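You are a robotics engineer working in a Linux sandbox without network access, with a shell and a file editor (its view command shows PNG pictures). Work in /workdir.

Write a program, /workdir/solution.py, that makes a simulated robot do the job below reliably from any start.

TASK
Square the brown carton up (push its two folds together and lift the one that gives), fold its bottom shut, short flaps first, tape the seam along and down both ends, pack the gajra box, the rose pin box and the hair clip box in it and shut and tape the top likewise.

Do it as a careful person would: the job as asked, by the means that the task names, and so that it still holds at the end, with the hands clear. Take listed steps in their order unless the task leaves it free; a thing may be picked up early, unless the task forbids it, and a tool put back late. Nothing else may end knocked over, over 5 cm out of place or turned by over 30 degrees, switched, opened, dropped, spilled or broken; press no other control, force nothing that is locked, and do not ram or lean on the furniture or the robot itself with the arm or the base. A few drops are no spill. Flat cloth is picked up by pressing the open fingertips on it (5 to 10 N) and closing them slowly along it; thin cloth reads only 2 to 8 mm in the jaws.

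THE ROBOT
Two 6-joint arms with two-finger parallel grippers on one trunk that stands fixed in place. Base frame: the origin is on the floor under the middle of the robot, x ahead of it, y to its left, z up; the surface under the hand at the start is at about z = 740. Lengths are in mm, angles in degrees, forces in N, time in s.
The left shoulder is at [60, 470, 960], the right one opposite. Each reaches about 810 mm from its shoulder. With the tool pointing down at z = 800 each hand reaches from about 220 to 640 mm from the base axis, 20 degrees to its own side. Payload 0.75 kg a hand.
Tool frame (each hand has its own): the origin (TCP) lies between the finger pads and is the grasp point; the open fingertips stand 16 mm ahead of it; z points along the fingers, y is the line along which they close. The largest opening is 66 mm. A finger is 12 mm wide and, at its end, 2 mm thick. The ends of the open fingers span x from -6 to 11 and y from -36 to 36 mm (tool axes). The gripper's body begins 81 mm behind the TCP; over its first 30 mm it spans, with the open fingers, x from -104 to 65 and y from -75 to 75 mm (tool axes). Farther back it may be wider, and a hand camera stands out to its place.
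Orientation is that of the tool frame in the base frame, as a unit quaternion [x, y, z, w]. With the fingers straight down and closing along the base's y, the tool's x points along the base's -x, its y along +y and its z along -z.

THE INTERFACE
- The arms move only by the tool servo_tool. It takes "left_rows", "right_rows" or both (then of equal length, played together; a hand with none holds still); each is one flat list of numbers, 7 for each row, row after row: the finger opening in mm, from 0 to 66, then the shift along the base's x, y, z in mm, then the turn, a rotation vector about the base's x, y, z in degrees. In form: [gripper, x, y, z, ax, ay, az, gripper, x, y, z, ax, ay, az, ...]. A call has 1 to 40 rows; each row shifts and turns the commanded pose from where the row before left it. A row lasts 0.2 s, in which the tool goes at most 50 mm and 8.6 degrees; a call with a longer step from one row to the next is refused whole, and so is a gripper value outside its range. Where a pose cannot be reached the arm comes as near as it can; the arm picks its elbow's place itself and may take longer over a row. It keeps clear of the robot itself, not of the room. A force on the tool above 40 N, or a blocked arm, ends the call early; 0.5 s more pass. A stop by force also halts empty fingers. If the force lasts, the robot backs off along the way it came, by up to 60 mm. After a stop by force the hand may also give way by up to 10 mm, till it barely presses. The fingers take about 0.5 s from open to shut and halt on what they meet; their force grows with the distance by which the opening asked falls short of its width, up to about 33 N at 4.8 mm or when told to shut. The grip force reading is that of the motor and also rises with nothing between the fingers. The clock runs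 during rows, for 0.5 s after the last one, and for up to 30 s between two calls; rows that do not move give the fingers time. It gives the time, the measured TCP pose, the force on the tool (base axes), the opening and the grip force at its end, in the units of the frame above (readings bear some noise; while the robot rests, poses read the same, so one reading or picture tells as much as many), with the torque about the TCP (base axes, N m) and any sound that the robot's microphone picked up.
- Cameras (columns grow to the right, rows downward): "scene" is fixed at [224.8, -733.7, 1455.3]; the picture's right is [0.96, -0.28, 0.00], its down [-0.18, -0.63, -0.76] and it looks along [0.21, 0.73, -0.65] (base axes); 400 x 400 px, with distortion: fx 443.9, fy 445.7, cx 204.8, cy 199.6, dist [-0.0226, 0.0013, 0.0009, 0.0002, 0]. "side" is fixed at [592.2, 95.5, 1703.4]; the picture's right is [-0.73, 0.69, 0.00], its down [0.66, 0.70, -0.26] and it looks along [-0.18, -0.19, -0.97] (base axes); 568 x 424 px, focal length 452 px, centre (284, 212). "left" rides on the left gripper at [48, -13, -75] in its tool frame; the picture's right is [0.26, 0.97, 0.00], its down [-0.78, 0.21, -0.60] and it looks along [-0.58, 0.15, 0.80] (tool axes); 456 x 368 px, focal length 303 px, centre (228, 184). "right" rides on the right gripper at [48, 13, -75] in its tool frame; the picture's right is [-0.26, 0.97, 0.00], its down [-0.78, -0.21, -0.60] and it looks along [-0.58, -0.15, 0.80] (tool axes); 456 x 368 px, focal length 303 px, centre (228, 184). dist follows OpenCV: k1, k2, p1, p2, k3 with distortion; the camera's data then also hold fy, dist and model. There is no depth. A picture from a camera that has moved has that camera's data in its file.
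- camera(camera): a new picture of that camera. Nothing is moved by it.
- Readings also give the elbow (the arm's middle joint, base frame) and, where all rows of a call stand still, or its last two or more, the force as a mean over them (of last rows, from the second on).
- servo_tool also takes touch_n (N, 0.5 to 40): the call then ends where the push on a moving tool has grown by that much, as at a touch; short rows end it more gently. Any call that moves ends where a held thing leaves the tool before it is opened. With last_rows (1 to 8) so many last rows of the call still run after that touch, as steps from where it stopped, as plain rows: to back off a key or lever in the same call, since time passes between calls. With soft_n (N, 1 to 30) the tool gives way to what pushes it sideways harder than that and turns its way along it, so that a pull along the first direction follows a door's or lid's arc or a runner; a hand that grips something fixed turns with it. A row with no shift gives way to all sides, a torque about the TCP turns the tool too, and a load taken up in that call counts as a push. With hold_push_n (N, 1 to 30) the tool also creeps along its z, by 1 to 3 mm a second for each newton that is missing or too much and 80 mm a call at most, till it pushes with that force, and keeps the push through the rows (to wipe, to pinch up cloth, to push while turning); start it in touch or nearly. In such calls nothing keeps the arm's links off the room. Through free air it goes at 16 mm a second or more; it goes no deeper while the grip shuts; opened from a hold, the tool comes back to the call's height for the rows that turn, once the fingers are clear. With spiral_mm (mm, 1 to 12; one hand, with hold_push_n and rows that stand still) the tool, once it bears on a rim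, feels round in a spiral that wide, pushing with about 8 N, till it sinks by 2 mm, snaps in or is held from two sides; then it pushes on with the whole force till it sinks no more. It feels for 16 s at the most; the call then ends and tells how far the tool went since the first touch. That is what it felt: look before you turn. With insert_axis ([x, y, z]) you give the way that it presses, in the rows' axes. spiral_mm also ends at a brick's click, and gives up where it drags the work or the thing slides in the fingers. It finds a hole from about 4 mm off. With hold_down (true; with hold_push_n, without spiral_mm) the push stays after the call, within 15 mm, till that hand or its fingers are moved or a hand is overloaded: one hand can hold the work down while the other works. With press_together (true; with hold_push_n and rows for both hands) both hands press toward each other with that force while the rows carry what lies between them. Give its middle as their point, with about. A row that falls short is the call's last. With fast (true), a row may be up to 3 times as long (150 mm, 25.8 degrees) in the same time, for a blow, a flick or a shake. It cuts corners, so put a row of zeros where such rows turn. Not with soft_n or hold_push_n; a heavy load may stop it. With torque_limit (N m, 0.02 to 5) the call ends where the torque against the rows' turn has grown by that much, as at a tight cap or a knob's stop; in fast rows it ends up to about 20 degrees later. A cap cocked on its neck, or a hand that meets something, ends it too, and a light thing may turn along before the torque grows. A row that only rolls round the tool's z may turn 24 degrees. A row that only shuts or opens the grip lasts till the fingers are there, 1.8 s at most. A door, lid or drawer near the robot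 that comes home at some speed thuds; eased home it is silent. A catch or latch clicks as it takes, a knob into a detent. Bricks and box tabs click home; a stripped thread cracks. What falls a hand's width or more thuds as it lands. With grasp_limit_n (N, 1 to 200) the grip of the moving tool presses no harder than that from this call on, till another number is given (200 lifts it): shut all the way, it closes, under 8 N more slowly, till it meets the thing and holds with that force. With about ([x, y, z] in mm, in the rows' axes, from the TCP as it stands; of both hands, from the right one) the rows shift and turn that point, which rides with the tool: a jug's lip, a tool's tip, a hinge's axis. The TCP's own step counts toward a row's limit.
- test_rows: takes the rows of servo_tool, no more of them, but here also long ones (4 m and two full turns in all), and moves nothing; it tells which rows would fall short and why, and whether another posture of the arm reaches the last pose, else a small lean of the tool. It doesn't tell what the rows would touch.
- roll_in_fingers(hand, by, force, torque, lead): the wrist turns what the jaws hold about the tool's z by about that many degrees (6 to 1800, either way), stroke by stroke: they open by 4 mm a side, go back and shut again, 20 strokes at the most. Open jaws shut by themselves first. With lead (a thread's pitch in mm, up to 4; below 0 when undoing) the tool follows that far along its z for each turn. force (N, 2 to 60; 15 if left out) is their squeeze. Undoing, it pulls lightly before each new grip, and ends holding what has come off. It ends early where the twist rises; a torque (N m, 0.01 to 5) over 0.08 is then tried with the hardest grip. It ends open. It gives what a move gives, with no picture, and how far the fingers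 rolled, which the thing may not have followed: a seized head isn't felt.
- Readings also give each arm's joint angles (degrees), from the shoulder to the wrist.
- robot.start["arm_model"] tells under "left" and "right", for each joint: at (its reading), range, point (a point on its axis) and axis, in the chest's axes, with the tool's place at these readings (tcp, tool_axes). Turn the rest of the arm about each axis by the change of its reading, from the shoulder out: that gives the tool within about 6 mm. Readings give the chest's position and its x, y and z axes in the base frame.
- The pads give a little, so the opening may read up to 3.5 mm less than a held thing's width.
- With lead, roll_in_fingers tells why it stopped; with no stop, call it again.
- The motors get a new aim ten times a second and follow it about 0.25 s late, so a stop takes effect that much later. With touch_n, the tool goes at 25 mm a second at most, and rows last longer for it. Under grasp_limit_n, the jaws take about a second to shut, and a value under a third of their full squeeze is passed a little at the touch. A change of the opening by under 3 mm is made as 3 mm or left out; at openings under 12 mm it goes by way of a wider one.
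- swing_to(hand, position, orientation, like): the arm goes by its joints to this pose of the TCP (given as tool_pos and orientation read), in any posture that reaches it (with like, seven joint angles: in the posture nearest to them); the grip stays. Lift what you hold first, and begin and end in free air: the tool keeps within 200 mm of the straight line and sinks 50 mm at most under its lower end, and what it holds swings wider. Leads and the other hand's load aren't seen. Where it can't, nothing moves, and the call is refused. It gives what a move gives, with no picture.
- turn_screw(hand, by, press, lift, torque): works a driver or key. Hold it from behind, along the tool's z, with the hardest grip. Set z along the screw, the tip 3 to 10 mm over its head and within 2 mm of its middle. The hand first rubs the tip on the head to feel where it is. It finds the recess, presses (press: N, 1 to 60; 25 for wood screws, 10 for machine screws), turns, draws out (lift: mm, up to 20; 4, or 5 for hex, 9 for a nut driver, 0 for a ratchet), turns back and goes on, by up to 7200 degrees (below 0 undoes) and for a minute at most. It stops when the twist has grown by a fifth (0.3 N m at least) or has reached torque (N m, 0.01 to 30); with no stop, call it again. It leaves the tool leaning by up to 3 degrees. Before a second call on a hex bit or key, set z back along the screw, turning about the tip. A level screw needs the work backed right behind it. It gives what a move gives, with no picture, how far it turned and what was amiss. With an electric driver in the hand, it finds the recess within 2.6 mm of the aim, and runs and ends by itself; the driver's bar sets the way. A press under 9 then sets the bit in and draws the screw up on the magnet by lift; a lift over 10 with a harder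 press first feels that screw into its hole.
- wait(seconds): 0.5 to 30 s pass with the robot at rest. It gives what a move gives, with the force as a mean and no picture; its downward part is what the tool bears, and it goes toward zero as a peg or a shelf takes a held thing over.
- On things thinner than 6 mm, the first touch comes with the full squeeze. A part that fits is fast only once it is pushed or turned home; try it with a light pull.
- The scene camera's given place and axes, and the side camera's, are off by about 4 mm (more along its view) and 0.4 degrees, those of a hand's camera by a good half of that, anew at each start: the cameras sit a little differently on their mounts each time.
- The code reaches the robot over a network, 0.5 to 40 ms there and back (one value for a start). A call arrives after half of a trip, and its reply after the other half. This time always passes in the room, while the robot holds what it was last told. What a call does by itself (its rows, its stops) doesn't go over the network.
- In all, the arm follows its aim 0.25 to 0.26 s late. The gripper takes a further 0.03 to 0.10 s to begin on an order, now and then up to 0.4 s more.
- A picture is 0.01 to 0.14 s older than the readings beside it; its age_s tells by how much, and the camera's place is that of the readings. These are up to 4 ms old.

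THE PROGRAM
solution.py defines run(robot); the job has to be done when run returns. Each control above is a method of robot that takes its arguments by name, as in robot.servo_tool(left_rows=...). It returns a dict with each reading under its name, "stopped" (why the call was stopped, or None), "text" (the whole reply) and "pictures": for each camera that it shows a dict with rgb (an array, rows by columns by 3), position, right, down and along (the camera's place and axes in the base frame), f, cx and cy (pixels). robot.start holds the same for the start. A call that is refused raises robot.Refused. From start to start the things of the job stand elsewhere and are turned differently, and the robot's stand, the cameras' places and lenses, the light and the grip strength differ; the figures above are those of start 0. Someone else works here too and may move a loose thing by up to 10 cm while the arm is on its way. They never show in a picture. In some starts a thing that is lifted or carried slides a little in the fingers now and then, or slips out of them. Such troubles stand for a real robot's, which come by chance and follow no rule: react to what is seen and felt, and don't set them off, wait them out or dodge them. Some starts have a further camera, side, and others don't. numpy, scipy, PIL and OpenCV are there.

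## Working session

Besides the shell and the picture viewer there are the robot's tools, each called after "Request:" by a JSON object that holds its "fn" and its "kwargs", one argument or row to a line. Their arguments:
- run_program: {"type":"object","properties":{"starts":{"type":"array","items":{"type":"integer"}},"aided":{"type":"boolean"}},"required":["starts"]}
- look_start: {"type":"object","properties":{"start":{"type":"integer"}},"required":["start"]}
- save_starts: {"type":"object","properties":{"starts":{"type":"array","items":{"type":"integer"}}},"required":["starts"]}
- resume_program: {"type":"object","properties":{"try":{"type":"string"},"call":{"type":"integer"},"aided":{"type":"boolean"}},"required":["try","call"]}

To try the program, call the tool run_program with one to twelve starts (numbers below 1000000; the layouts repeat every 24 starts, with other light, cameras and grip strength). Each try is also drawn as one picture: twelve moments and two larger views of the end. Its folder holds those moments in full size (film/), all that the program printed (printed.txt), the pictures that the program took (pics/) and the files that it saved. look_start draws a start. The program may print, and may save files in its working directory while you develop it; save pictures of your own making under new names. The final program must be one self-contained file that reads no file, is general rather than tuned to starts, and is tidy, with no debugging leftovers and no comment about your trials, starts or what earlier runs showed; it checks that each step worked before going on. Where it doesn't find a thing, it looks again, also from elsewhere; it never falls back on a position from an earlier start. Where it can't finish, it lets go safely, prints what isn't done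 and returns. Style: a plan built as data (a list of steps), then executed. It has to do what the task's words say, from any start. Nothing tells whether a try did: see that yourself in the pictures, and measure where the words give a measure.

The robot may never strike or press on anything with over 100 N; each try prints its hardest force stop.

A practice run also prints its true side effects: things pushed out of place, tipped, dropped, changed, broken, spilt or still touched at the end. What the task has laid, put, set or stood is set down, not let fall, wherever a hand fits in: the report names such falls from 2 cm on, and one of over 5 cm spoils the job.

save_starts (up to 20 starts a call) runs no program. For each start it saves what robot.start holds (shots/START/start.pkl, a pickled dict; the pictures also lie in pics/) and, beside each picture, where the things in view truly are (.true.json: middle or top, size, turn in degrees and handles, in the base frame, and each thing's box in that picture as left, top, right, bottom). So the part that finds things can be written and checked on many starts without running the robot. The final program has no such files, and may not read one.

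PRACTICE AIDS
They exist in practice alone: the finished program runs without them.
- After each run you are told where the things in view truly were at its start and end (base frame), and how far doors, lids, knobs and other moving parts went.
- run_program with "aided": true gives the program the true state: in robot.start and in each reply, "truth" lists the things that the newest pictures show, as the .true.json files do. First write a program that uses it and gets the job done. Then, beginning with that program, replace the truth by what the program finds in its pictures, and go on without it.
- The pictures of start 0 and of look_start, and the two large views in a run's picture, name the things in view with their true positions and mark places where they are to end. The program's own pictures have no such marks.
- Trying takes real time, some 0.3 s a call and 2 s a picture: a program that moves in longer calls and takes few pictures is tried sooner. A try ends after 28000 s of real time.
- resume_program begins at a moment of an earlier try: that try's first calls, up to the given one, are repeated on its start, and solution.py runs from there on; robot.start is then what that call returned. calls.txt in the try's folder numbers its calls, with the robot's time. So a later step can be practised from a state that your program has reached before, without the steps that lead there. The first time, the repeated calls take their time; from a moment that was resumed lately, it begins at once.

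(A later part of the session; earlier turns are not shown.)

```bash
cd /workdir && cat src/eyes.py
```

```text
# ---------------------------------------------------------------- seeing

# hue of (log R/G, log G/B), how far it may stray either way, and the least saturation
COLOURS = {"carton": (56, 15, 0.22), "gajra box": (-25, 17, 0.2), "hair clip box": (84, 13, 0.35),
           "rose pin box": (152, 30, 0.16), "red": (5, 13, 0.5), "tape": (56, 16, 0.5)}
POSE = ("x", "y", "yaw")
PLATE = np.array([quad(vec(x, y, 830), X * 60, Y * 100) for x in (112, -8) for y in range(-600, 601, 200)])


class View:
    """A picture with its camera."""

    def __init__(self, camera, picture, q=None):
        self.camera, self.lens, self.q = camera, picture, q
        self.place(np.zeros(6))
        self.log = np.log(cv2.GaussianBlur(picture["rgb"].astype(np.float32), (0, 0), 0.6) + 6)
        self.clear = np.ones(self.log.shape[:2], np.float32)
        self.white, self.doubt = np.zeros(3, np.float32), {}

    def place(self, mount, zero=None):
        """Corrects the camera's pose by a shift and a turn on its mount, and by its arm's zero errors."""
        axes = vec(*(self.lens[key] for key in ("right", "down", "along")))
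        self.origin, self.axes = self.lens["position"] + mount[:3] @ axes, rmat(mount[3:]) @ axes
        if zero is not None:
            (read, A), (true, B) = (chain(self.camera, q)[:2] for q in (self.q, self.q + zero))
            self.origin, self.axes = true + B @ A.T @ (self.origin - read), self.axes @ A @ B.T

    def project(self, points):
        p = (points - self.origin) @ self.axes.T
        p = p[..., :2] / np.maximum(p[..., 2:], 8)
        r2 = np.minimum((p**2).sum(axis=-1, keepdims=True), 1)
        p = p * (1 + self.lens.get("dist", [0])[0] * r2)
        return p * (self.lens["f"], self.lens.get("fy", self.lens["f"])) + (self.lens["cx"] - 0.5, self.lens["cy"] - 0.5)

    def sample(self, image, points):
        pixels = self.project(points).astype(np.float32)
        return cv2.remap(image, pixels[..., 0], pixels[..., 1], cv2.INTER_LINEAR)

    def outline(self, faces, corner=(0, 0), shape=None, zoom=1):
        """The mask of these faces in the picture, or in an enlarged window of it."""
        mask = np.zeros(shape or self.clear.shape, np.uint8)
        for face in np.rint(((self.project(faces) - corner + 0.5) * zoom - 0.5) * 16).astype(np.int32):
            cv2.fillConvexPoly(mask, face, 1, shift=4)
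        return mask

    def hide(self, points, radius):
        """Leaves out what balls round these points cover."""
        for pixel, depth in zip(self.project(points), (points - self.origin) @ self.axes[2]):
            if depth > radius:
                cv2.circle(self.clear, tuple(pixel.astype(int).tolist()), int(self.lens["f"] * radius / depth + 1), 0, -1)

    def hide_arm(self, hand, q, opening):
        tip, R, places, _ = chain(hand, q)
        for a, b, radius in ((places[0] - Z * 110, places[0], 70), (places[0], places[2], 60),
                             (places[2], places[3], 45), (places[3], tip - R[:, 2] * 110, 42)):
            self.hide(np.linspace(a, b, 10), radius)
        points = tip + hand_points(opening) @ R.T
        self.hide(points[:30], 12)
        self.hide(points[30:], 24)

    def evidence(self, colour):
        """For each pixel, from 1 where it has this colour to -1 where it has not; 0 where it tells nothing."""
        hue, stray, least = COLOURS[colour]
        r, g, b = np.moveaxis(self.log - self.white, 2, 0)
        along, across = (r - g) * cos(hue) + (g - b) * sin(hue), (g - b) * cos(hue) - (r - g) * sin(hue)
        bright = r if colour == "red" else (r + g + b) / 3 * (colour in BOXES)
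        least = least * np.clip(1 - 2 * bright, 0.5, 1)
        match = np.minimum((along - least) / (0.5 * least), (along * sin(stray) + 0.03 - np.abs(across)) / 0.05)
        glare = ((self.log.max(axis=2) > np.log(250)) | (bright > 0.3)) & (match < 0)
        known = self.clear * ~glare * ~self.doubt.get(colour, np.False_)
        return (np.clip(match, -1, 1) * known).astype(np.float32)

    def stripe(self, place, across):
        """How clearly the colour changes at both edges of a tape that lies about at a place; None if it is hidden."""
        points = place + np.arange(-39, 40)[None, :, None] * across
        if self.sample(cv2.erode(self.clear, np.ones((3, 3))), points).min() > 0.9:
            colours = self.sample(cv2.blur(self.log, (3, 3)), points)
            colours = cv2.blur(colours - 0.9 * colours.mean(axis=2, keepdims=True), (5, 1))[0, 2:-2]
            steps = colours[10:] - colours[:-10]
            one, other = steps[:-48], -steps[48:]
            return np.max(np.linalg.norm(one + other, axis=1) - np.linalg.norm(one - other, axis=1)) / 2

    def rim(self, thing, reach):
        """Points on a thing's outline, in its own axes, with the outline's normal and the pixel where its colour ends."""
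        corners, evidence = thing.corners(), self.evidence(thing.colour())
        depths, pixels = (corners - self.origin) @ self.axes[2], self.project(corners)
        if depths.min() < 30:
            return []
        hull, found = cv2.convexHull(pixels.astype(np.float32), returnPoints=False)[:, 0], []
        span = int(reach * self.lens["f"] / depths.mean()) + 5
        for i, j in zip(hull, np.roll(hull, -1)):
            count = min(int(np.linalg.norm(pixels[j] - pixels[i]) / 7), 14)
            for point in np.linspace(corners[i], corners[j], 2 * count + 1)[1::2]:
                normal = unit(pixels[j] - pixels[i])[::-1] * (1, -1)
                line = np.float32(self.project(point) + np.arange(-span, span, 0.25)[:, None] * normal)
                values = cv2.remap(evidence, line[None, :, 0], line[None, :, 1], cv2.INTER_LINEAR)[0]
                drop = np.convolve(values, np.arange(-14, 15).clip(-1, 1) / 28, "valid")
                if drop.max() > 0.7:
                    found.append(((point - thing.at()) @ rot(Z, thing.yaw), normal, line[14 + drop.argmax()]))
        return [np.array(column) for column in zip(*found)]


class Match:
    """Scores poses of a thing by how much of its colours they cover in some views."""

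    def __init__(self, views, thing, reach):
        self.windows = []
        for view in views:
            scale = view.lens["f"] / np.linalg.norm(thing.at() - view.origin)
            pixels, size = view.project(thing.corners()), view.clear.shape[::-1]
            low = np.clip(pixels.min(axis=0) - reach * scale, 0, size).astype(int)
            high = np.clip(pixels.max(axis=0) + reach * scale, 0, size).astype(int)
            if (high - low).min() > 3:
                zoom, part = int(np.clip(350 // (high - low).max(), 1, 4)), np.s_[low[1]:high[1], low[0]:high[0]]
                evidence = {colour: cv2.resize(view.evidence(colour)[part], None, fx=zoom, fy=zoom) / (zoom * scale)**2
                            for colour, _ in thing.patches(view.origin) if colour}
                self.windows.append((view, low, tuple((high - low)[::-1] * zoom), zoom, evidence))

    def score(self, thing, measure=lambda values: values):
        total = 0.0
        for view, *window, evidence in self.windows:
            hidden = 0
            for colour, faces in thing.patches(view.origin):
                mask = view.outline(faces, *window)
                total += float(measure(evidence[colour][mask > hidden]).sum()) if colour else 0
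                hidden = hidden | mask
        return total

    def share(self, thing):
        """The share of the thing's visible area that has its colour, and that area in mm²."""
        area = self.score(thing, np.abs)
        return 0.5 + 0.5 * self.score(thing) / (area + 1), area

    def climb(self, thing, step, least=0.4, keys=POSE, pull=0.1):
        """The best pose nearby; what the views leave open stays as it was."""
        def value(shift):
            moved = replace(thing, **{key: getattr(thing, key) + d for key, d in zip(keys, shift)})
            return self.score(moved) - pull * shift @ shift, moved

        shift = np.zeros(len(keys))
        best, found = value(shift)
        while step >= least:
            before = best
            for move in np.concatenate([np.eye(len(keys)), -np.eye(len(keys))]) * step:
                score, moved = value(shift + move)
                if score > best:
                    best, found, shift = score, moved, shift + move
            step /= 1 if best > before else 2
        return found


def floor_grid(yaw, along, across, z=TABLE):
    return az(yaw) * along[:, None, None] + az(yaw + 90) * across[None, :, None] + Z * z


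class Eyes:
    """Finds the things in the cameras' pictures."""

    def __init__(self, rig):
        self.rig = rig
        self.fixed = [name for name in ("side", "scene") if name in rig.robot.start["pictures"]]
        self.white, self.brown, self.decoys = {}, {}, np.zeros((0, 4, 3))
        self.mount = {name: np.zeros(6) for name in (*HANDS, *self.fixed)}
        self.first = [self.view(hand, rig.robot.start["pictures"].get(hand)) for hand in HANDS]

    def view(self, camera, picture=None):
        picture = picture or self.rig.robot.camera(camera=camera)["pictures"][camera]
        view = View(camera, picture, self.rig.read_angles(camera) if camera in HANDS else None)
        view.place(self.mount[camera], self.rig.zero.get(camera))
        for hand in HANDS:
            if camera != hand:
                view.hide_arm(hand, self.rig.angles(hand), self.rig.width(hand))
        view.clear[view.outline(PLATE) > 0] = 0
        if camera not in self.white:
            grid = floor_grid(0, np.arange(260, 620, 6), np.arange(-520, 160, 6))
            colours = view.sample(view.log, grid)[view.sample(view.clear, grid) > 0.9]
            grey = colours[(np.ptp(colours, axis=1) < 0.3) & (colours.mean(axis=1) > np.log(85))]
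            self.white[camera] = np.median(grey, axis=0) if len(grey) > 30 else np.full(3, 5, np.float32)
        view.white = self.white[camera]
        self.distrust(view)
        if camera in HANDS:
            brightest, grey = view.log.max(axis=2), np.ptp(view.log - view.white, axis=2) < 0.45
            view.clear[brightest < view.log.mean() - np.where(grey, 0.3, 0.8)] = 0
        return view

    def distrust(self, view):
        """Marks where a view shows other things in the colours that are looked for."""
        view.doubt = dict.fromkeys((*BOXES, "tape"), view.outline(self.decoys) > 0)
        view.doubt["carton"] = self.brown.get(view.camera, np.False_)

    def set_decoys(self, views, *faces):
        self.decoys = np.concatenate(faces)
        for view in views:
            self.distrust(view)

    def views(self):
        return [self.view(camera) for camera in self.fixed]

    def find_leaflet(self, views):
        """Finds the pattern of its paper, which is brighter than the table."""
        along, across, up = np.arange(470, 760, 3.0), np.arange(-620, 280, 8.0), np.arange(-30, 296, 12.0)
        blank = np.float32(Leaflet.is_blank(np.arange(-30, 31) * 8, up[:, None]))
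        papers = [np.clip(((view.log - view.white).min(axis=2) - 0.14) / 0.08, -1, 1) * view.clear for view in views]
        found = []
        for yaw in range(-12, 13, 2):
            grid, slope = floor_grid(yaw, along, across), Leaflet(0, 0, yaw).axes()[:, 2]
            score = sum(cv2.matchTemplate(view.sample(paper, grid + slope * height), row[None], cv2.TM_CCORR)
                        for height, row in zip(up, blank - blank.mean()) for view, paper in zip(views, papers))
            i, j = np.unravel_index(score.argmax(), score.shape)
            found.append((score.max(), *grid[i, j + 30, :2], yaw))
        return Leaflet(*max(found)[1:])

    def find_edge(self, views, yaw, along, across, things, faint=0):
        """How far toward yaw the table's top goes or, with only faint edges in sight, how far it can be seen."""
        grid, strength, seen = floor_grid(yaw, along, across), 0, 0
        bare = np.all([block.distance(grid) > 22 for thing in things for block in thing.blocks()], axis=0)
        for view in views:
            layers = np.dstack([view.log, view.clear * (np.ptp(view.log - view.white, axis=2) < 0.35)])
            near, far = (np.mean([view.sample(layers, grid + az(yaw) * d * side) for d in (3, 8, 13)], axis=0)
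                         for side in (-1, 1))
            step, known = (far - near)[..., :3], (near[..., 3] > 0.9) & (far[..., 3] > 0.6)
            step = np.dstack([np.clip(step.mean(axis=2), -0.2, 0.2), 4 * np.clip(np.diff(step, axis=2), -0.05, 0.05)])
            strength = strength + np.linalg.norm(cv2.blur(step * (known & bare)[..., None], (15, 1)), axis=2).sum(axis=1)
            seen = seen + known.mean(axis=1)
        strength = np.maximum(strength - np.median(strength), 0)
        if strength.max() < faint:
            return along[seen >= 0.2 * seen.max()][-1]
        first = np.argmax(strength > 0.7 * strength.max())
        return along[first + np.argmax(strength[first:first + 5])]

    def search(self, views, things, region, keys=POSE):
        """The best of these shapes anywhere in a region of the table, or None."""
        xs, ys = np.arange(*region[0], 6.0), np.arange(*region[1], 6.0)
        size = things[0].corners()
        grid = floor_grid(0, xs, ys, size[:, 2].mean())
        seen = sum(view.sample(np.maximum(view.evidence(things[0].colour()), 0), grid) for view in views)
        seen = cv2.GaussianBlur(seen, (0, 0), size[:, :2].std(axis=0).mean() / 10)
        i, j = np.unravel_index(seen.argmax(), seen.shape)
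        starts = [replace(thing, x=xs[i] + thing.x, y=ys[j] + thing.y) for thing in things]
        match = Match(views, starts[0], 110)
        found = max((match.climb(start, 16, 4, keys, pull=0) for start in starts), key=match.score)
        found = self.refine(views, found, keys)
        for view in views if len(views) > 1 else ():
            found = found or self.search([view], things, region, keys)
        return found

    def refine(self, views, thing, keys=POSE, step=4):
        """The pose near the given one, or None where the thing is not seen there."""
        match = Match(views, thing, 25 + 6 * step)
        found = match.climb(thing, step, keys=keys)
        share, area = match.share(found)
        return found if share > 0.55 and area > 1200 else None

    def find_gun(self, views, rolls):
        """The gun with any of these rolls, on the right half of the table or else on the left."""
        guesses = [Gun(*-Gun(0, 0, yaw, roll).point(*reddest, 0)[:2], yaw, roll)
                   for yaw, roll, reddest in product(range(-150, 181, 30), rolls, ((35, 8), (-80, -18)))]
        for region, least in (((-690, -280), 0.75), ((-760, -230), 0.65), ((-230, 300), 0.75)):
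            found = self.search(views, guesses, ((200, 760), region))
            share, area = Match(views, found, 10).share(found) if found else (0, 0)
            if share > least and area > 4000:
                return found

    def has_moved(self, thing):
        match = Match(self.views(), thing, 100)
        share, area = match.share(thing)
        return area > 1200 and (share < 0.3 or match.climb(thing, 8, 2, pull=2).apart(thing) > 15)

    def out_of_view(self, hand):
        """A resting pose in which the arm hides little of the table."""
        grid, options = floor_grid(0, np.arange(250, 620, 20), np.arange(-600, 250, 20), 780), []
        for waist in (-40, -20, 0, 20):
            q = vec(waist, -22, 112, 0, 90, 0)
            views = [View(camera, self.rig.robot.start["pictures"][camera]) for camera in self.fixed]
            for view in views:
                view.hide_arm(hand, q, 66)
            options.append((sum(view.sample(view.clear, grid).mean() for view in views) - abs(waist - 10) / 4000, waist, q))
        return Way(*chain(hand, max(options)[2])[:2], 66)

    def calibrate(self, views, things):
        """Finds the errors of the arms' joints and of the cameras' mounts from outlines seen from many sides.
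        The things' poses, and how far blur moves each one's outline, are found along with them."""
        spread = np.concatenate([(1.3, 0.7, 0.7, 3.5, 2.5, 3)] * 2 + [(1.5, 1.5, 2, 0.2, 0.2, 0.2)] * 2
                                + [(3, 3, 5, 0.3, 0.3, 0.3)] * len(self.fixed) + [(12, 12, 5, 1)] * len(things))

        def arrange(x):
            zeros, mounts, shifts = np.split(x, (12, len(x) - 4 * len(things)))
            zeros, mounts = dict(zip(HANDS, zeros.reshape(-1, 6))), dict(zip(self.mount, mounts.reshape(-1, 6)))
            for view in views:
                view.place(mounts[view.camera], zeros.get(view.camera))
            return zeros, mounts, [(replace(thing, x=thing.x + dx, y=thing.y + dy, yaw=thing.yaw + turn), blur)
                                   for thing, (dx, dy, turn, blur) in zip(things, shifts.reshape(-1, 4))]

        def misses(x, rims):
            frames, parts = [(thing.at(), rot(Z, -thing.yaw), blur) for thing, blur in arrange(x)[2]], [4 * x / spread]
            for view, i, points, normals, pixels in rims:
                origin, axes, blur = frames[i]
                parts.append(np.sum((view.project(origin + points @ axes) - pixels) * normals, axis=1) + blur)
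            return np.concatenate(parts)

        def loss(z):
            """Outlying points count less; the expected spread counts in full."""
            soft = np.where(np.arange(len(z)) < len(spread), 0, z) + 1
            return np.array([2 * z / (1 + soft**0.5), soft**-0.5, np.where(soft > 1, -0.5 * soft**-1.5, 0)])

        x = np.zeros(len(spread))
        for reach in (45, 20, 10, 5):
            rims = [(view, i, *rim) for i, (thing, _) in enumerate(arrange(x)[2]) for view in views
                    if (rim := view.rim(thing, reach))]
            x = least_squares(misses, x, args=(rims,), loss=loss, f_scale=reach / 4, x_scale=spread, max_nfev=8).x
        zeros, self.mount, _ = arrange(x)
        for hand in HANDS:
            self.rig.set_zero(hand, zeros[hand])

    def learn_background(self, views, carton):
        """Notes what else has the carton's colour."""
        for view in views:
            brown = np.uint8(view.evidence("carton") > 0)
            brown[cv2.dilate(view.outline(carton.faces()), np.ones((9, 9))) > 0] = 0
            self.brown[view.camera] = cv2.dilate(brown, np.ones((3, 3))) > 0

    def close_look(self, hand, thing):
        """Where a thing is as the hand's own camera sees it; None if it is no longer there."""
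        seen = self.refine([self.view(hand)], thing)
        return seen if seen and seen.apart(thing) < 25 else None

    def sight_along(self, carton):
        """Finds the dark line of the seam in the camera of the left hand, which holds the carton's near end.
        Returns a function that finds the gun's nose in that camera, measured from the seam."""
        empty = self.view("left")
        empty.doubt = {}
        dark = np.clip(cv2.morphologyEx(empty.log.mean(axis=2), cv2.MORPH_BLACKHAT, np.ones((11, 11))), 0.04, 0.3)
        asides = np.array(list(product(np.arange(-20, 20.1, 0.5), repeat=2)))
        ends = vec(carton.at(95, 0, carton.top()), carton.at(-70, 0, carton.top())) + asides[..., None] * az(carton.yaw + 90)
        score = empty.sample(dark, np.linspace(ends[:, 0], ends[:, 1], 60, axis=1)).mean(axis=1)
        far = asides[np.argmax(score - np.abs(asides).sum(axis=1) / 400), 1]
        near = np.ones((5, 5))
        brown = cv2.dilate(np.uint8(empty.evidence("tape") > 0), near) > 0

        def find(nose):
            view = self.view("left")
            log = view.log - np.median(view.log - empty.log, axis=(0, 1))
            changed = np.maximum(cv2.erode(empty.log, near) - log, log - cv2.dilate(empty.log, near)).max(axis=2) > 0.2
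            view.clear[changed], view.doubt = 1, {}
            sheen = (np.abs(log - empty.log).max(axis=2) > 0.3) & (view.evidence("tape") < 0)
            view.origin, view.doubt = view.origin - az(carton.yaw + 90) * far, {"tape": brown & ~changed | sheen}
            match = Match([view], nose, 130)
            found = max((match.climb(replace(nose, aside=aside, swing=aside / 3.3), 8, keys=("aside", "z", "swing"))
                         for aside in range(-75, 76, 25)), key=match.score)
            share, area = match.share(found)
            return found if share > 0.7 and area > 500 else None
        return find
```

```bash
cd /workdir && sed -n 1,400p src/job.py
```

```text
# ---------------------------------------------------------------- the job

SEAM_YAW, FOLD_YAW = 162.0, 150.0
HANDLE_GRIPS = [(abs(tilt) / 12 + abs(side) / 4, roll, tilt, side)
                for roll, tilt, side in product((0, 180), (0, 25, -25, 45, -45), range(-45, 46, 15))]
CARTON_AREA, BOX_AREA = ((230, 600), (-450, 130)), ((190, 800), (-600, 330))


class Job:
    def __init__(self, robot):
        self.rig = Rig(robot)
        self.eyes = Eyes(self.rig)
        self.rests = {hand: self.eyes.out_of_view(hand) for hand in HANDS}
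        self.carton = self.gun = self.leaflet = None
        self.boxes, self.packed, self.furniture = {}, [], []
        self.front = self.edge = self.gun_home = self.gun_hold = self.doubted = None
        self.held, self.taped, self.gaps = {}, set(), []
        self.attempt, self.aside, self.felt = 0, 0, False

    # ------------------------------------------------------------ moving

    def obstacles(self, *without):
        things = [*self.furniture, self.carton, self.gun, self.leaflet, *self.boxes.values()]
        things = [thing for thing in things if thing and not any(thing is other for other in without)]
        return [block for thing in things for block in thing.blocks()]

    def other_arm(self, hand):
        other = HANDS[hand == "left"]
        return arm_blocks(other, self.rig.q[other])

    def must(self, **move):
        if not self.rig.move(**move):
            raise Trouble(self.rig.stop.split(";")[0])

    def glide(self, hand, stops, opening, push):
        """Takes a hand by its joints through these postures."""
        path = joint_path(hand, [self.rig.q[hand]] + stops)
        self.must(**{hand: [Way(*chain(hand, q)[:2], opening, push) for q in path]}, step=45, turn=8, rest=1, free=0.7)

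    def go(self, hand, way, without=(), load=None):
        """Takes a hand through free air to a waypoint, round what is known to be in the way."""
        opening = self.rig.goal[hand].grip if way.grip is None else way.grip
        if self.rig.q[hand][4] < 0:
            self.rig.swing(hand, self.rig.q[hand] * vec(1, 1, 1, 0, 0, 0) + vec(0, -20, 0, 0, 40, 0))
        first, last = self.rig.q[hand], joints(hand, way.tip, way.R)
        stops = route(hand, first, last, self.obstacles(*without) + self.other_arm(hand), opening, load)
        self.glide(hand, stops[1:], opening, way.push)

    def is_resting(self, hand):
        return np.linalg.norm(self.rig.goal[hand].tip - self.rests[hand].tip) < 20

    def rest(self, *hands):
        for hand in hands or HANDS:
            if not self.is_resting(hand):
                self.go(hand, self.rests[hand])

    def back_off(self, hand, distance, opening=None):
        self.rig.shift(hand, -self.rig.goal[hand].R[:, 2] * distance, opening, step=15)

    def pinch(self, hand, surely=True):
        self.rig.grip(hand, 0)
        if surely and not 1 < self.rig.width(hand) < 9:
            raise Trouble("the fingers did not get the card")

    def pick(self, hand, options, what, *without):
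        """The easiest option. If there is none, later attempts use up the margins."""
        for slack in (0, 4, 8, 12)[:1 + self.attempt]:
            found = choose(hand, options, self.obstacles(*without) + self.other_arm(hand), slack)
            if found is not None:
                return found
        raise Trouble(f"the {hand} hand cannot get at {what}")

    def release(self, hand, opening):
        self.held.pop(hand, None)
        self.rig.move(**{hand: self.rig.goal[hand].shifted(0, opening)}, rest=3, options={"grasp_limit_n": 200})

    def withdraw(self, hand):
        """Takes a hand away from whatever it touches, and puts back what it carries."""
        rig, load = self.rig, self.held.get(hand)
        if np.linalg.norm(rig.pose(hand)[0] - self.rests[hand].tip) < 30 and not load:
            return self.release(hand, 66)
        if load and rig.width(hand) > 12:
            rig.shift(hand, Z * np.clip(965 - rig.goal[hand].tip[2], 70, 200), step=12)
            if isinstance(load[0], Gun):
                self.put_gun()
            else:
                self.put_box(hand, *load)
        else:
            away = Z if rig.goal[hand].push[2] < -14 else -rig.goal[hand].R[:, 2]
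            self.release(hand, min(rig.width(hand) + 25, 66))
            rig.move(**{hand: [rig.goal[hand].shifted(away * 80 + Z * up) for up in (0, 30)]}, step=15)
        self.rest(hand)

    def let_go(self):
        for hand in ("right", "left", "right", "left"):
            try:
                self.withdraw(hand)
            except (Trouble, self.rig.robot.Refused) as trouble:
                print(f"The {hand} hand did not get clear: {trouble}.")

    # ------------------------------------------------------------ looking

    def look_about(self):
        """Swings the resting arms, to see with their cameras and past them."""
        views, free = [], [hand for hand in HANDS if self.is_resting(hand)]
        for turn in (-20, 20):
            for hand in free:
                self.glide(hand, [vec(25 - 10 * MIRROR[hand] + turn, -22, 105, 0, 100, 0)], 66, np.zeros(3))
                views.append(self.eyes.view(hand))
            views += self.eyes.views()
        for hand in free:
            self.rest(hand)
        return views

    def find(self, name, search, views=None):
        """What a search finds in the fixed cameras' pictures, or else from elsewhere."""
        found = search(views or self.eyes.views()) or search(self.look_about())
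        if not found:
            raise Trouble(f"the {name} is not to be seen")
        return found

    def find_box(self, name, views=None):
        """Looks for a box near where it was or, at first, left of the carton; failing that, anywhere."""
        last = self.boxes.get(name)
        guesses = [Box(0, 0, yaw, name, last.size if last else BOXES[name]) for yaw in (0, 45, 90, 135)]
        near = last.at()[:2, None] + (-130, 130) if last else (BOX_AREA[0], (self.carton.y + 150, 330))
        self.boxes[name] = self.find(name, lambda views: self.eyes.search(views, guesses, near)
                                     or self.eyes.search(views, guesses, BOX_AREA), views)
        return self.boxes[name]

    def find_gun(self, views=None):
        self.gun = self.find("tape gun", lambda views: self.eyes.find_gun(views, (0, 90, 180) if self.gun_home else (0,)), views)
        return self.gun

    def find_carton(self, *keys, hands=()):
        """Fits the carton near where it should be, or else anywhere on the table."""
        def search(views):
            found = self.eyes.refine(views, self.carton, POSE + keys, 12)
            if found and found.apart(self.carton) < 40:
                return found
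            guesses = [replace(self.carton, x=0, y=0, yaw=self.carton.yaw + turn) for turn in (0, -35, 35)]
            return self.eyes.search(views, guesses, CARTON_AREA, POSE + keys)

        self.carton = self.find("carton", search, self.eyes.views() + [self.eyes.view(hand) for hand in hands])
        return self.carton

    def find_flaps(self):
        """Sees how far the long flaps are folded in. Unless the pictures clearly say otherwise, they are as thought."""
        match, keys = Match(self.eyes.views(), self.carton, 110), POSE + ("left", "right")
        guesses = [replace(self.carton, left=left, right=right) for left, right in product((0, 45, 90), repeat=2)]
        other = match.climb(max((match.climb(guess, 8, 2) for guess in guesses), key=match.score), 8, keys=keys)
        same = match.climb(self.carton, 8)
        self.carton = other if match.score(other) > match.score(same) + 3000 else same
        return self.carton

    def confirm(self, thing):
        """Makes sure that nobody has moved a thing while the hands were on their way to it."""
        if not (self.doubted and self.doubted.apart(thing) < 6) and self.eyes.has_moved(thing):
            self.doubted = replace(thing)
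            raise Trouble("something has been moved")

    def take_stock(self, views):
        """Finds all things and the table's edges."""
        eyes = self.eyes
        self.leaflet = eyes.find_leaflet(views)
        eyes.set_decoys(views, self.leaflet.faces())
        guesses = [Carton(0, 0, yaw) for yaw in (-120, -90, -60)]
        self.carton = self.find("flat carton", lambda views: eyes.search(views, guesses, CARTON_AREA), views)
        self.carton.yaw = wrap(self.carton.yaw + 90, 180) - 90
        self.find_gun(views)
        leftmost = max(self.find_box(name, views).y for name in BOXES)
        things = (self.carton, self.gun, *self.boxes.values())
        self.edge = eyes.find_edge(views, 90, np.arange(leftmost + 20, 360, 2), np.arange(-760, -320, 5), things[:1])
        self.front = -eyes.find_edge(views, 180, np.arange(-350, -198, 2), np.arange(20, 760, 5) - self.edge, things, 5)
        self.furniture = [Block((self.front + 400, self.edge - 600, TABLE - 50), np.eye(3), (800, 1200, 100)),
                          Block((20, 0, 780), np.eye(3), (320, 1200, 120))]
        next_table = [quad(vec(self.front + x, self.edge - y, TABLE), X * 50, Y * 50)
                      for x, y in product(range(50, 600, 100), (860, 960, 1060))]
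        eyes.set_decoys(views, self.leaflet.faces(), next_table)

    def survey(self):
        self.rest()
        self.take_stock(self.eyes.views())

    def look_round(self, hand, target):
        """Pictures of a place from four postures of an arm that differ as much as may be."""
        options, taken = [], [vec(55, 20, 70, 0, 90, 55)]
        for roll, tilt, turn in product(range(0, 360, 30), (0, 25, 50), (0, -35, 35)):
            R = leaning(rot(Z, turn) @ level(target - SHOULDER[hand]), tilt) @ rot(Z, roll)
            way, sight = viewpoint(hand, target, R, 330), R @ SIGHT[hand]
            q = joints(hand, way.tip, R)
            if way.tip[2] > 840 and sight[2] < -0.6 and abs(q[3]) < 125 and ease(hand, [way], self.obstacles()) > 18:
                options.append(q)
        for _ in range(4):
            taken.append(max(options, key=lambda q: min(np.linalg.norm((q - p) * vec(1, 1, 1, 1, 1.5, 0.5)) for p in taken)))
        views = []
        for q in sorted(taken[1:], key=lambda q: q[5]):
            self.go(hand, Way(*chain(hand, q)[:2], 66))
            self.rig.move(**{hand: self.rig.goal[hand]}, free=0.1)
            views.append(self.eyes.view(hand))
        self.rest(hand)
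        return views

    def calibrate(self):
        """The hands are not quite where they read, nor the cameras where they are said to be."""
        near = sorted(self.boxes.values(), key=lambda box: box.x)[:2]
        targets = {"left": (near[0].at() + near[1].at() + self.carton.at(-120)) / 3, "right": self.carton.at(-30)}
        close = [view for hand in HANDS for view in self.look_round(hand, targets[hand])]
        views, still = self.eyes.views(), []
        for thing in (self.carton, *self.boxes.values()):
            now = self.eyes.refine(views, thing)
            if now and now.apart(thing) < 8:
                still.append(now)
            elif thing is self.carton:
                self.eyes.first = []
                self.take_stock(views)
                raise Trouble("the carton was moved")
        self.eyes.calibrate(self.eyes.first + close + views, still)
        self.eyes.first = []
        self.take_stock(views)
        self.eyes.learn_background(views, self.carton)

    # ------------------------------------------------------------ where the work is done

    def squeeze_spot(self):
        x = min(max(420, self.front + 100), self.leaflet.x - 135)
        return Carton(x, min(self.gun.y + 305, self.edge - 385), -84)

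    def fold_spot(self, y=-165):
        y = min(max(y, self.gun.y + 265), self.edge - 275)
        return Carton(min(max(370, self.front + 105), self.leaflet.x - 160), y, FOLD_YAW, "bottom up", 90)

    def pack_spot(self):
        return replace(self.fold_spot(), y=max(self.gun.y + 190, -235), yaw=SEAM_YAW, stance="upright")

    def square_spot(self):
        return Carton(self.fold_spot().x + 10, min(-120, self.edge - 260), -90, "bottom up", self.carton.shear + 6)

    def seam_spot(self):
        x = min(max(376 if self.packed else 350, self.front + 108), self.leaflet.x - 172)
        return Carton(x, min(-25, self.edge - 185), SEAM_YAW - max(x - 365, 0) / 8, "bottom up", 90)

    def work_area(self):
        flat, seam = self.squeeze_spot(), self.seam_spot()
        return [self.carton.block(0, 0, TABLE, (360, 250, 50)), flat.block(0, 0, TABLE, (360, 250, 50)),
                flat.block(-235, 0, TABLE, (140, 110, 50)), seam.block(0, 0, TABLE, (250, 190, 50))]

    # ------------------------------------------------------------ the small boxes

    def grips(self, box, depth=20):
        for turn, tilt, along, side in product((0, 180), (0, 15, 30, 42, -15), (0, -15), (0, -10, 10)):
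            turned = replace(box, yaw=box.yaw + turn)
            way = box_grip(turned, tilt, along, side, depth)
            yield (abs(tilt) / 8 + abs(along) / 4 + abs(side) / 2, [way.shifted(Z * 50, 66), way.shifted(0, 66)],
                   (turned, dict(tilt=tilt, along=along, side=side, depth=depth)))

    def pull_closer(self, box):
        """Drags a box that cannot be gripped where it lies toward the left shoulder."""
        top, others = box.at(z=TABLE + box.size[2]), self.obstacles(box)
        for hand in HANDS:
            options = []
            for heading, tilt in product(range(60, 200, 15), (30, 42)):
                moved = replace(box, x=box.x + 70 * cos(heading), y=box.y + 70 * sin(heading))
                way = Way(top, leaning(level(top - SHOULDER[hand]), tilt), 24, -Z * 6)
                ways = [way.shifted(Z * 40, 24), way, way.shifted(az(heading) * 70, 24, way.push + az(heading) * 2)]
                if self.is_free(moved, others[2:], 3):
                    options.append((abs(wrap(heading - azimuth(SHOULDER["left"] - top))) / 5, ways, ways))
            ways = choose(hand, options, others)
            if ways:
                self.go(hand, ways[0])
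                self.must(**{hand: touch_down(ways[1]) + [ways[2], ways[2].shifted(Z * 50)]}, step=8)
                return self.rest(hand)
        raise Trouble(f"neither hand gets at the {box.name}")

    def take_box(self, hand, name, choices):
        """Grips and lifts a box. Returns it, turned as the grip takes it, and the grip."""
        for attempt in range(5):
            box = self.find_box(name) if attempt else self.boxes[name]
            found = choose(hand, choices(box), self.obstacles(box))
            if not found:
                self.pull_closer(box)
                continue
            turned, grip = found
            self.go(hand, box_grip(turned, **grip).shifted(Z * 45, 66))
            seen = self.eyes.close_look(hand, turned)
            if not seen:
                self.rest(hand)
                continue
            way = box_grip(seen, **grip)
            self.must(**{hand: [way.shifted(Z * 35), way]}, step=8, rest=1)
            self.rig.move(**{hand: way.shifted(0, 0)}, rest=7, options={"grasp_limit_n": 9})
            if abs(self.rig.width(hand) - box.size[1]) < 7:
                self.held[hand] = (seen, {**grip, "side": 0})
                self.must(**{hand: way.shifted(Z * 55)}, step=10)
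                return self.held[hand]
            if abs(self.rig.width(hand) - box.size[2]) < 7:
                self.boxes[name] = replace(box, size=box.size[[0, 2, 1]])
            self.must(**{hand: [way.shifted(0, 66)] * 3 + [way.shifted(Z * 55)]}, step=10)
            self.rest(hand)
        raise Trouble(f"the {name} could not be gripped")

    def put_box(self, hand, box, grip):
        way = box_grip(box, **grip)
        self.go(hand, way.shifted(Z * 50), [self.boxes[box.name]], in_hand(box, way))
        self.must(**{hand: way.shifted(-Z)}, step=8, rest=1)
        self.release(hand, 66)
        self.must(**{hand: way.shifted(Z * 55)}, step=12)
        self.boxes[box.name] = box

    def is_free(self, box, blocks, gap):
        rim = np.array([box.at(a * box.size[0] / 2, b * box.size[1] / 2, TABLE + 4)
                        for a in np.linspace(-1, 1, 7) for b in (-1, 1)])
        return (rim[:, 0].min() > self.front + 4 and rim[:, 1].max() < self.edge - 4
                and all(block.distance(rim).min() > gap for block in blocks))

    def parking(self, box, grip):
        """A place for a box at the table's left edge, out of the way of the work."""
        others = self.obstacles(self.boxes[box.name])[2:]
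        area, options = self.work_area(), []
        for x, inward, yaw in product(np.arange(30, 480, 10), (32, 40, 55, 70, 100, 130), range(0, 360, 30)):
            spot = replace(box, x=self.front + x, y=self.edge - inward, yaw=yaw)
            if self.is_free(spot, area, 0) and self.is_free(spot, others, 7):
                way, cost = box_grip(spot, **grip), x / 20 + inward / 6 + 30 * (not self.is_free(spot, others, 14))
                options.append((cost, [way.shifted(Z * 50, 66), way.shifted(0, 66)], spot))
        return choose("left", options, self.obstacles(self.boxes[box.name]))

    def clear_table(self):
        """Moves the boxes that lie where the carton will be worked on, or out of reach."""
        if self.carton.is_open():
            return
        for attempt in range(10):
            views = self.eyes.views()
            boxes = sorted((self.find_box(name, views) for name in BOXES), key=lambda box: box.x)
            in_the_way = [box for box in boxes
                          if min(block.distance(box.corners()).min() for block in self.work_area()) < -4]
            far = [box for box in boxes if not choose("left", self.grips(box), self.obstacles(*boxes))]
            if in_the_way:
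                box, grip = self.take_box("left", in_the_way[0].name, self.grips)
                self.put_box("left", self.parking(box, grip) or box, grip)
                self.rest("left")
            elif far:
                self.pull_closer(far[0])
            else:
                return
        raise Trouble("there is no room for the boxes")

    # ------------------------------------------------------------ squaring up

    def find_stance(self):
        """Sees whether trouble has left the empty carton flat, lying open or standing."""
        if not self.attempt:
            return
        guesses = [Carton(0, 0, yaw, "lying", shear) for yaw in (-115, -90, -65) for shear in (2, 50)]
        if self.carton.stance != "lying":
            guesses += [replace(self.carton, x=0, y=0, yaw=self.carton.yaw + turn) for turn in (0, 60, 120)]
        found = self.find("carton", lambda views: self.eyes.search(views, guesses, CARTON_AREA, POSE + ("shear",)))
        usual = -90 if found.stance == "lying" else -150
        self.carton = replace(found, yaw=usual + wrap(found.yaw - usual, 180), shear=found.shear if found.shear > 10 else 2)

    def slide_flat(self):
        """Drags the flat carton under both hands to where its folds can be reached."""
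        goal = self.squeeze_spot()
        for attempt in range(4):
            carton = self.find_carton()
            if carton.apart(goal) < 14 or carton.shear > 10:
                return
            paths = {}
            for hand, end in zip(HANDS, (-1, 1)):
                options = []
                for along, across, tilt, turn in product((110, 145), (0, -45, -85), (0, 15, 30, 42), (0, -30, 30)):
                    a, b = (c.at(along * end, across, TABLE + 8) for c in (carton, goal))
                    way = Way(a, leaning(rot(Z, turn) @ level(a - SHOULDER[hand]), tilt), 0, -Z * 9)
                    pull = way.push + unit(b - a + 1e-3) * 3
                    ways = [way.shifted(Z * 40, 0), way, way.shifted(0, 0, pull), way.shifted(b - a, 0, pull),
                            way.shifted(b - a, 0, way.push), way.shifted(b - a + Z * 40, 0)]
                    options.append((tilt / 10 + abs(turn) / 15 + along / 30 - across / 30, ways, ways))
                paths[hand] = self.pick(hand, options, "the flat carton", carton)
                self.go(hand, paths[hand][0])
            self.must(**{hand: touch_down(path[1]) + path[2:] for hand, path in paths.items()}, step=7)
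            self.carton = goal
            self.rest()
        raise Trouble("the flat carton does not slide into place")

    def squeeze_open(self):
        """Holds the left fold, pushes the right fold toward it and lifts it past square. The flat carton gives only
        when it is pushed right at its creases, so the height of the right one is measured from the table."""
        rig, carton = self.rig, self.carton
        if carton.is_open():
            return
        _, e, _, k = carton.frame()
        fold = carton.at(-(LENGTH + WIDTH * cos(carton.shear)) / 2, 0, TABLE + 3)
        lift = min((rot(k, -12) @ tool(-Z, e * roll) for roll in (1, -1)), key=lambda R: abs(joints("right", fold, R)[5]))
        finger = lift[:, 1] * np.sign(lift[:, 1] @ e) * 30

        def stop(angle, force, roll, pitch):
            R = rot(e, pitch) @ rot(k, np.interp(angle, (30, 100), (30, 42))) @ tool(-Z, -e * roll)
            return Way(fold + e * 2, R, 0, e * force - Z * 3)

        def lifter(angle, force, height=0):
```

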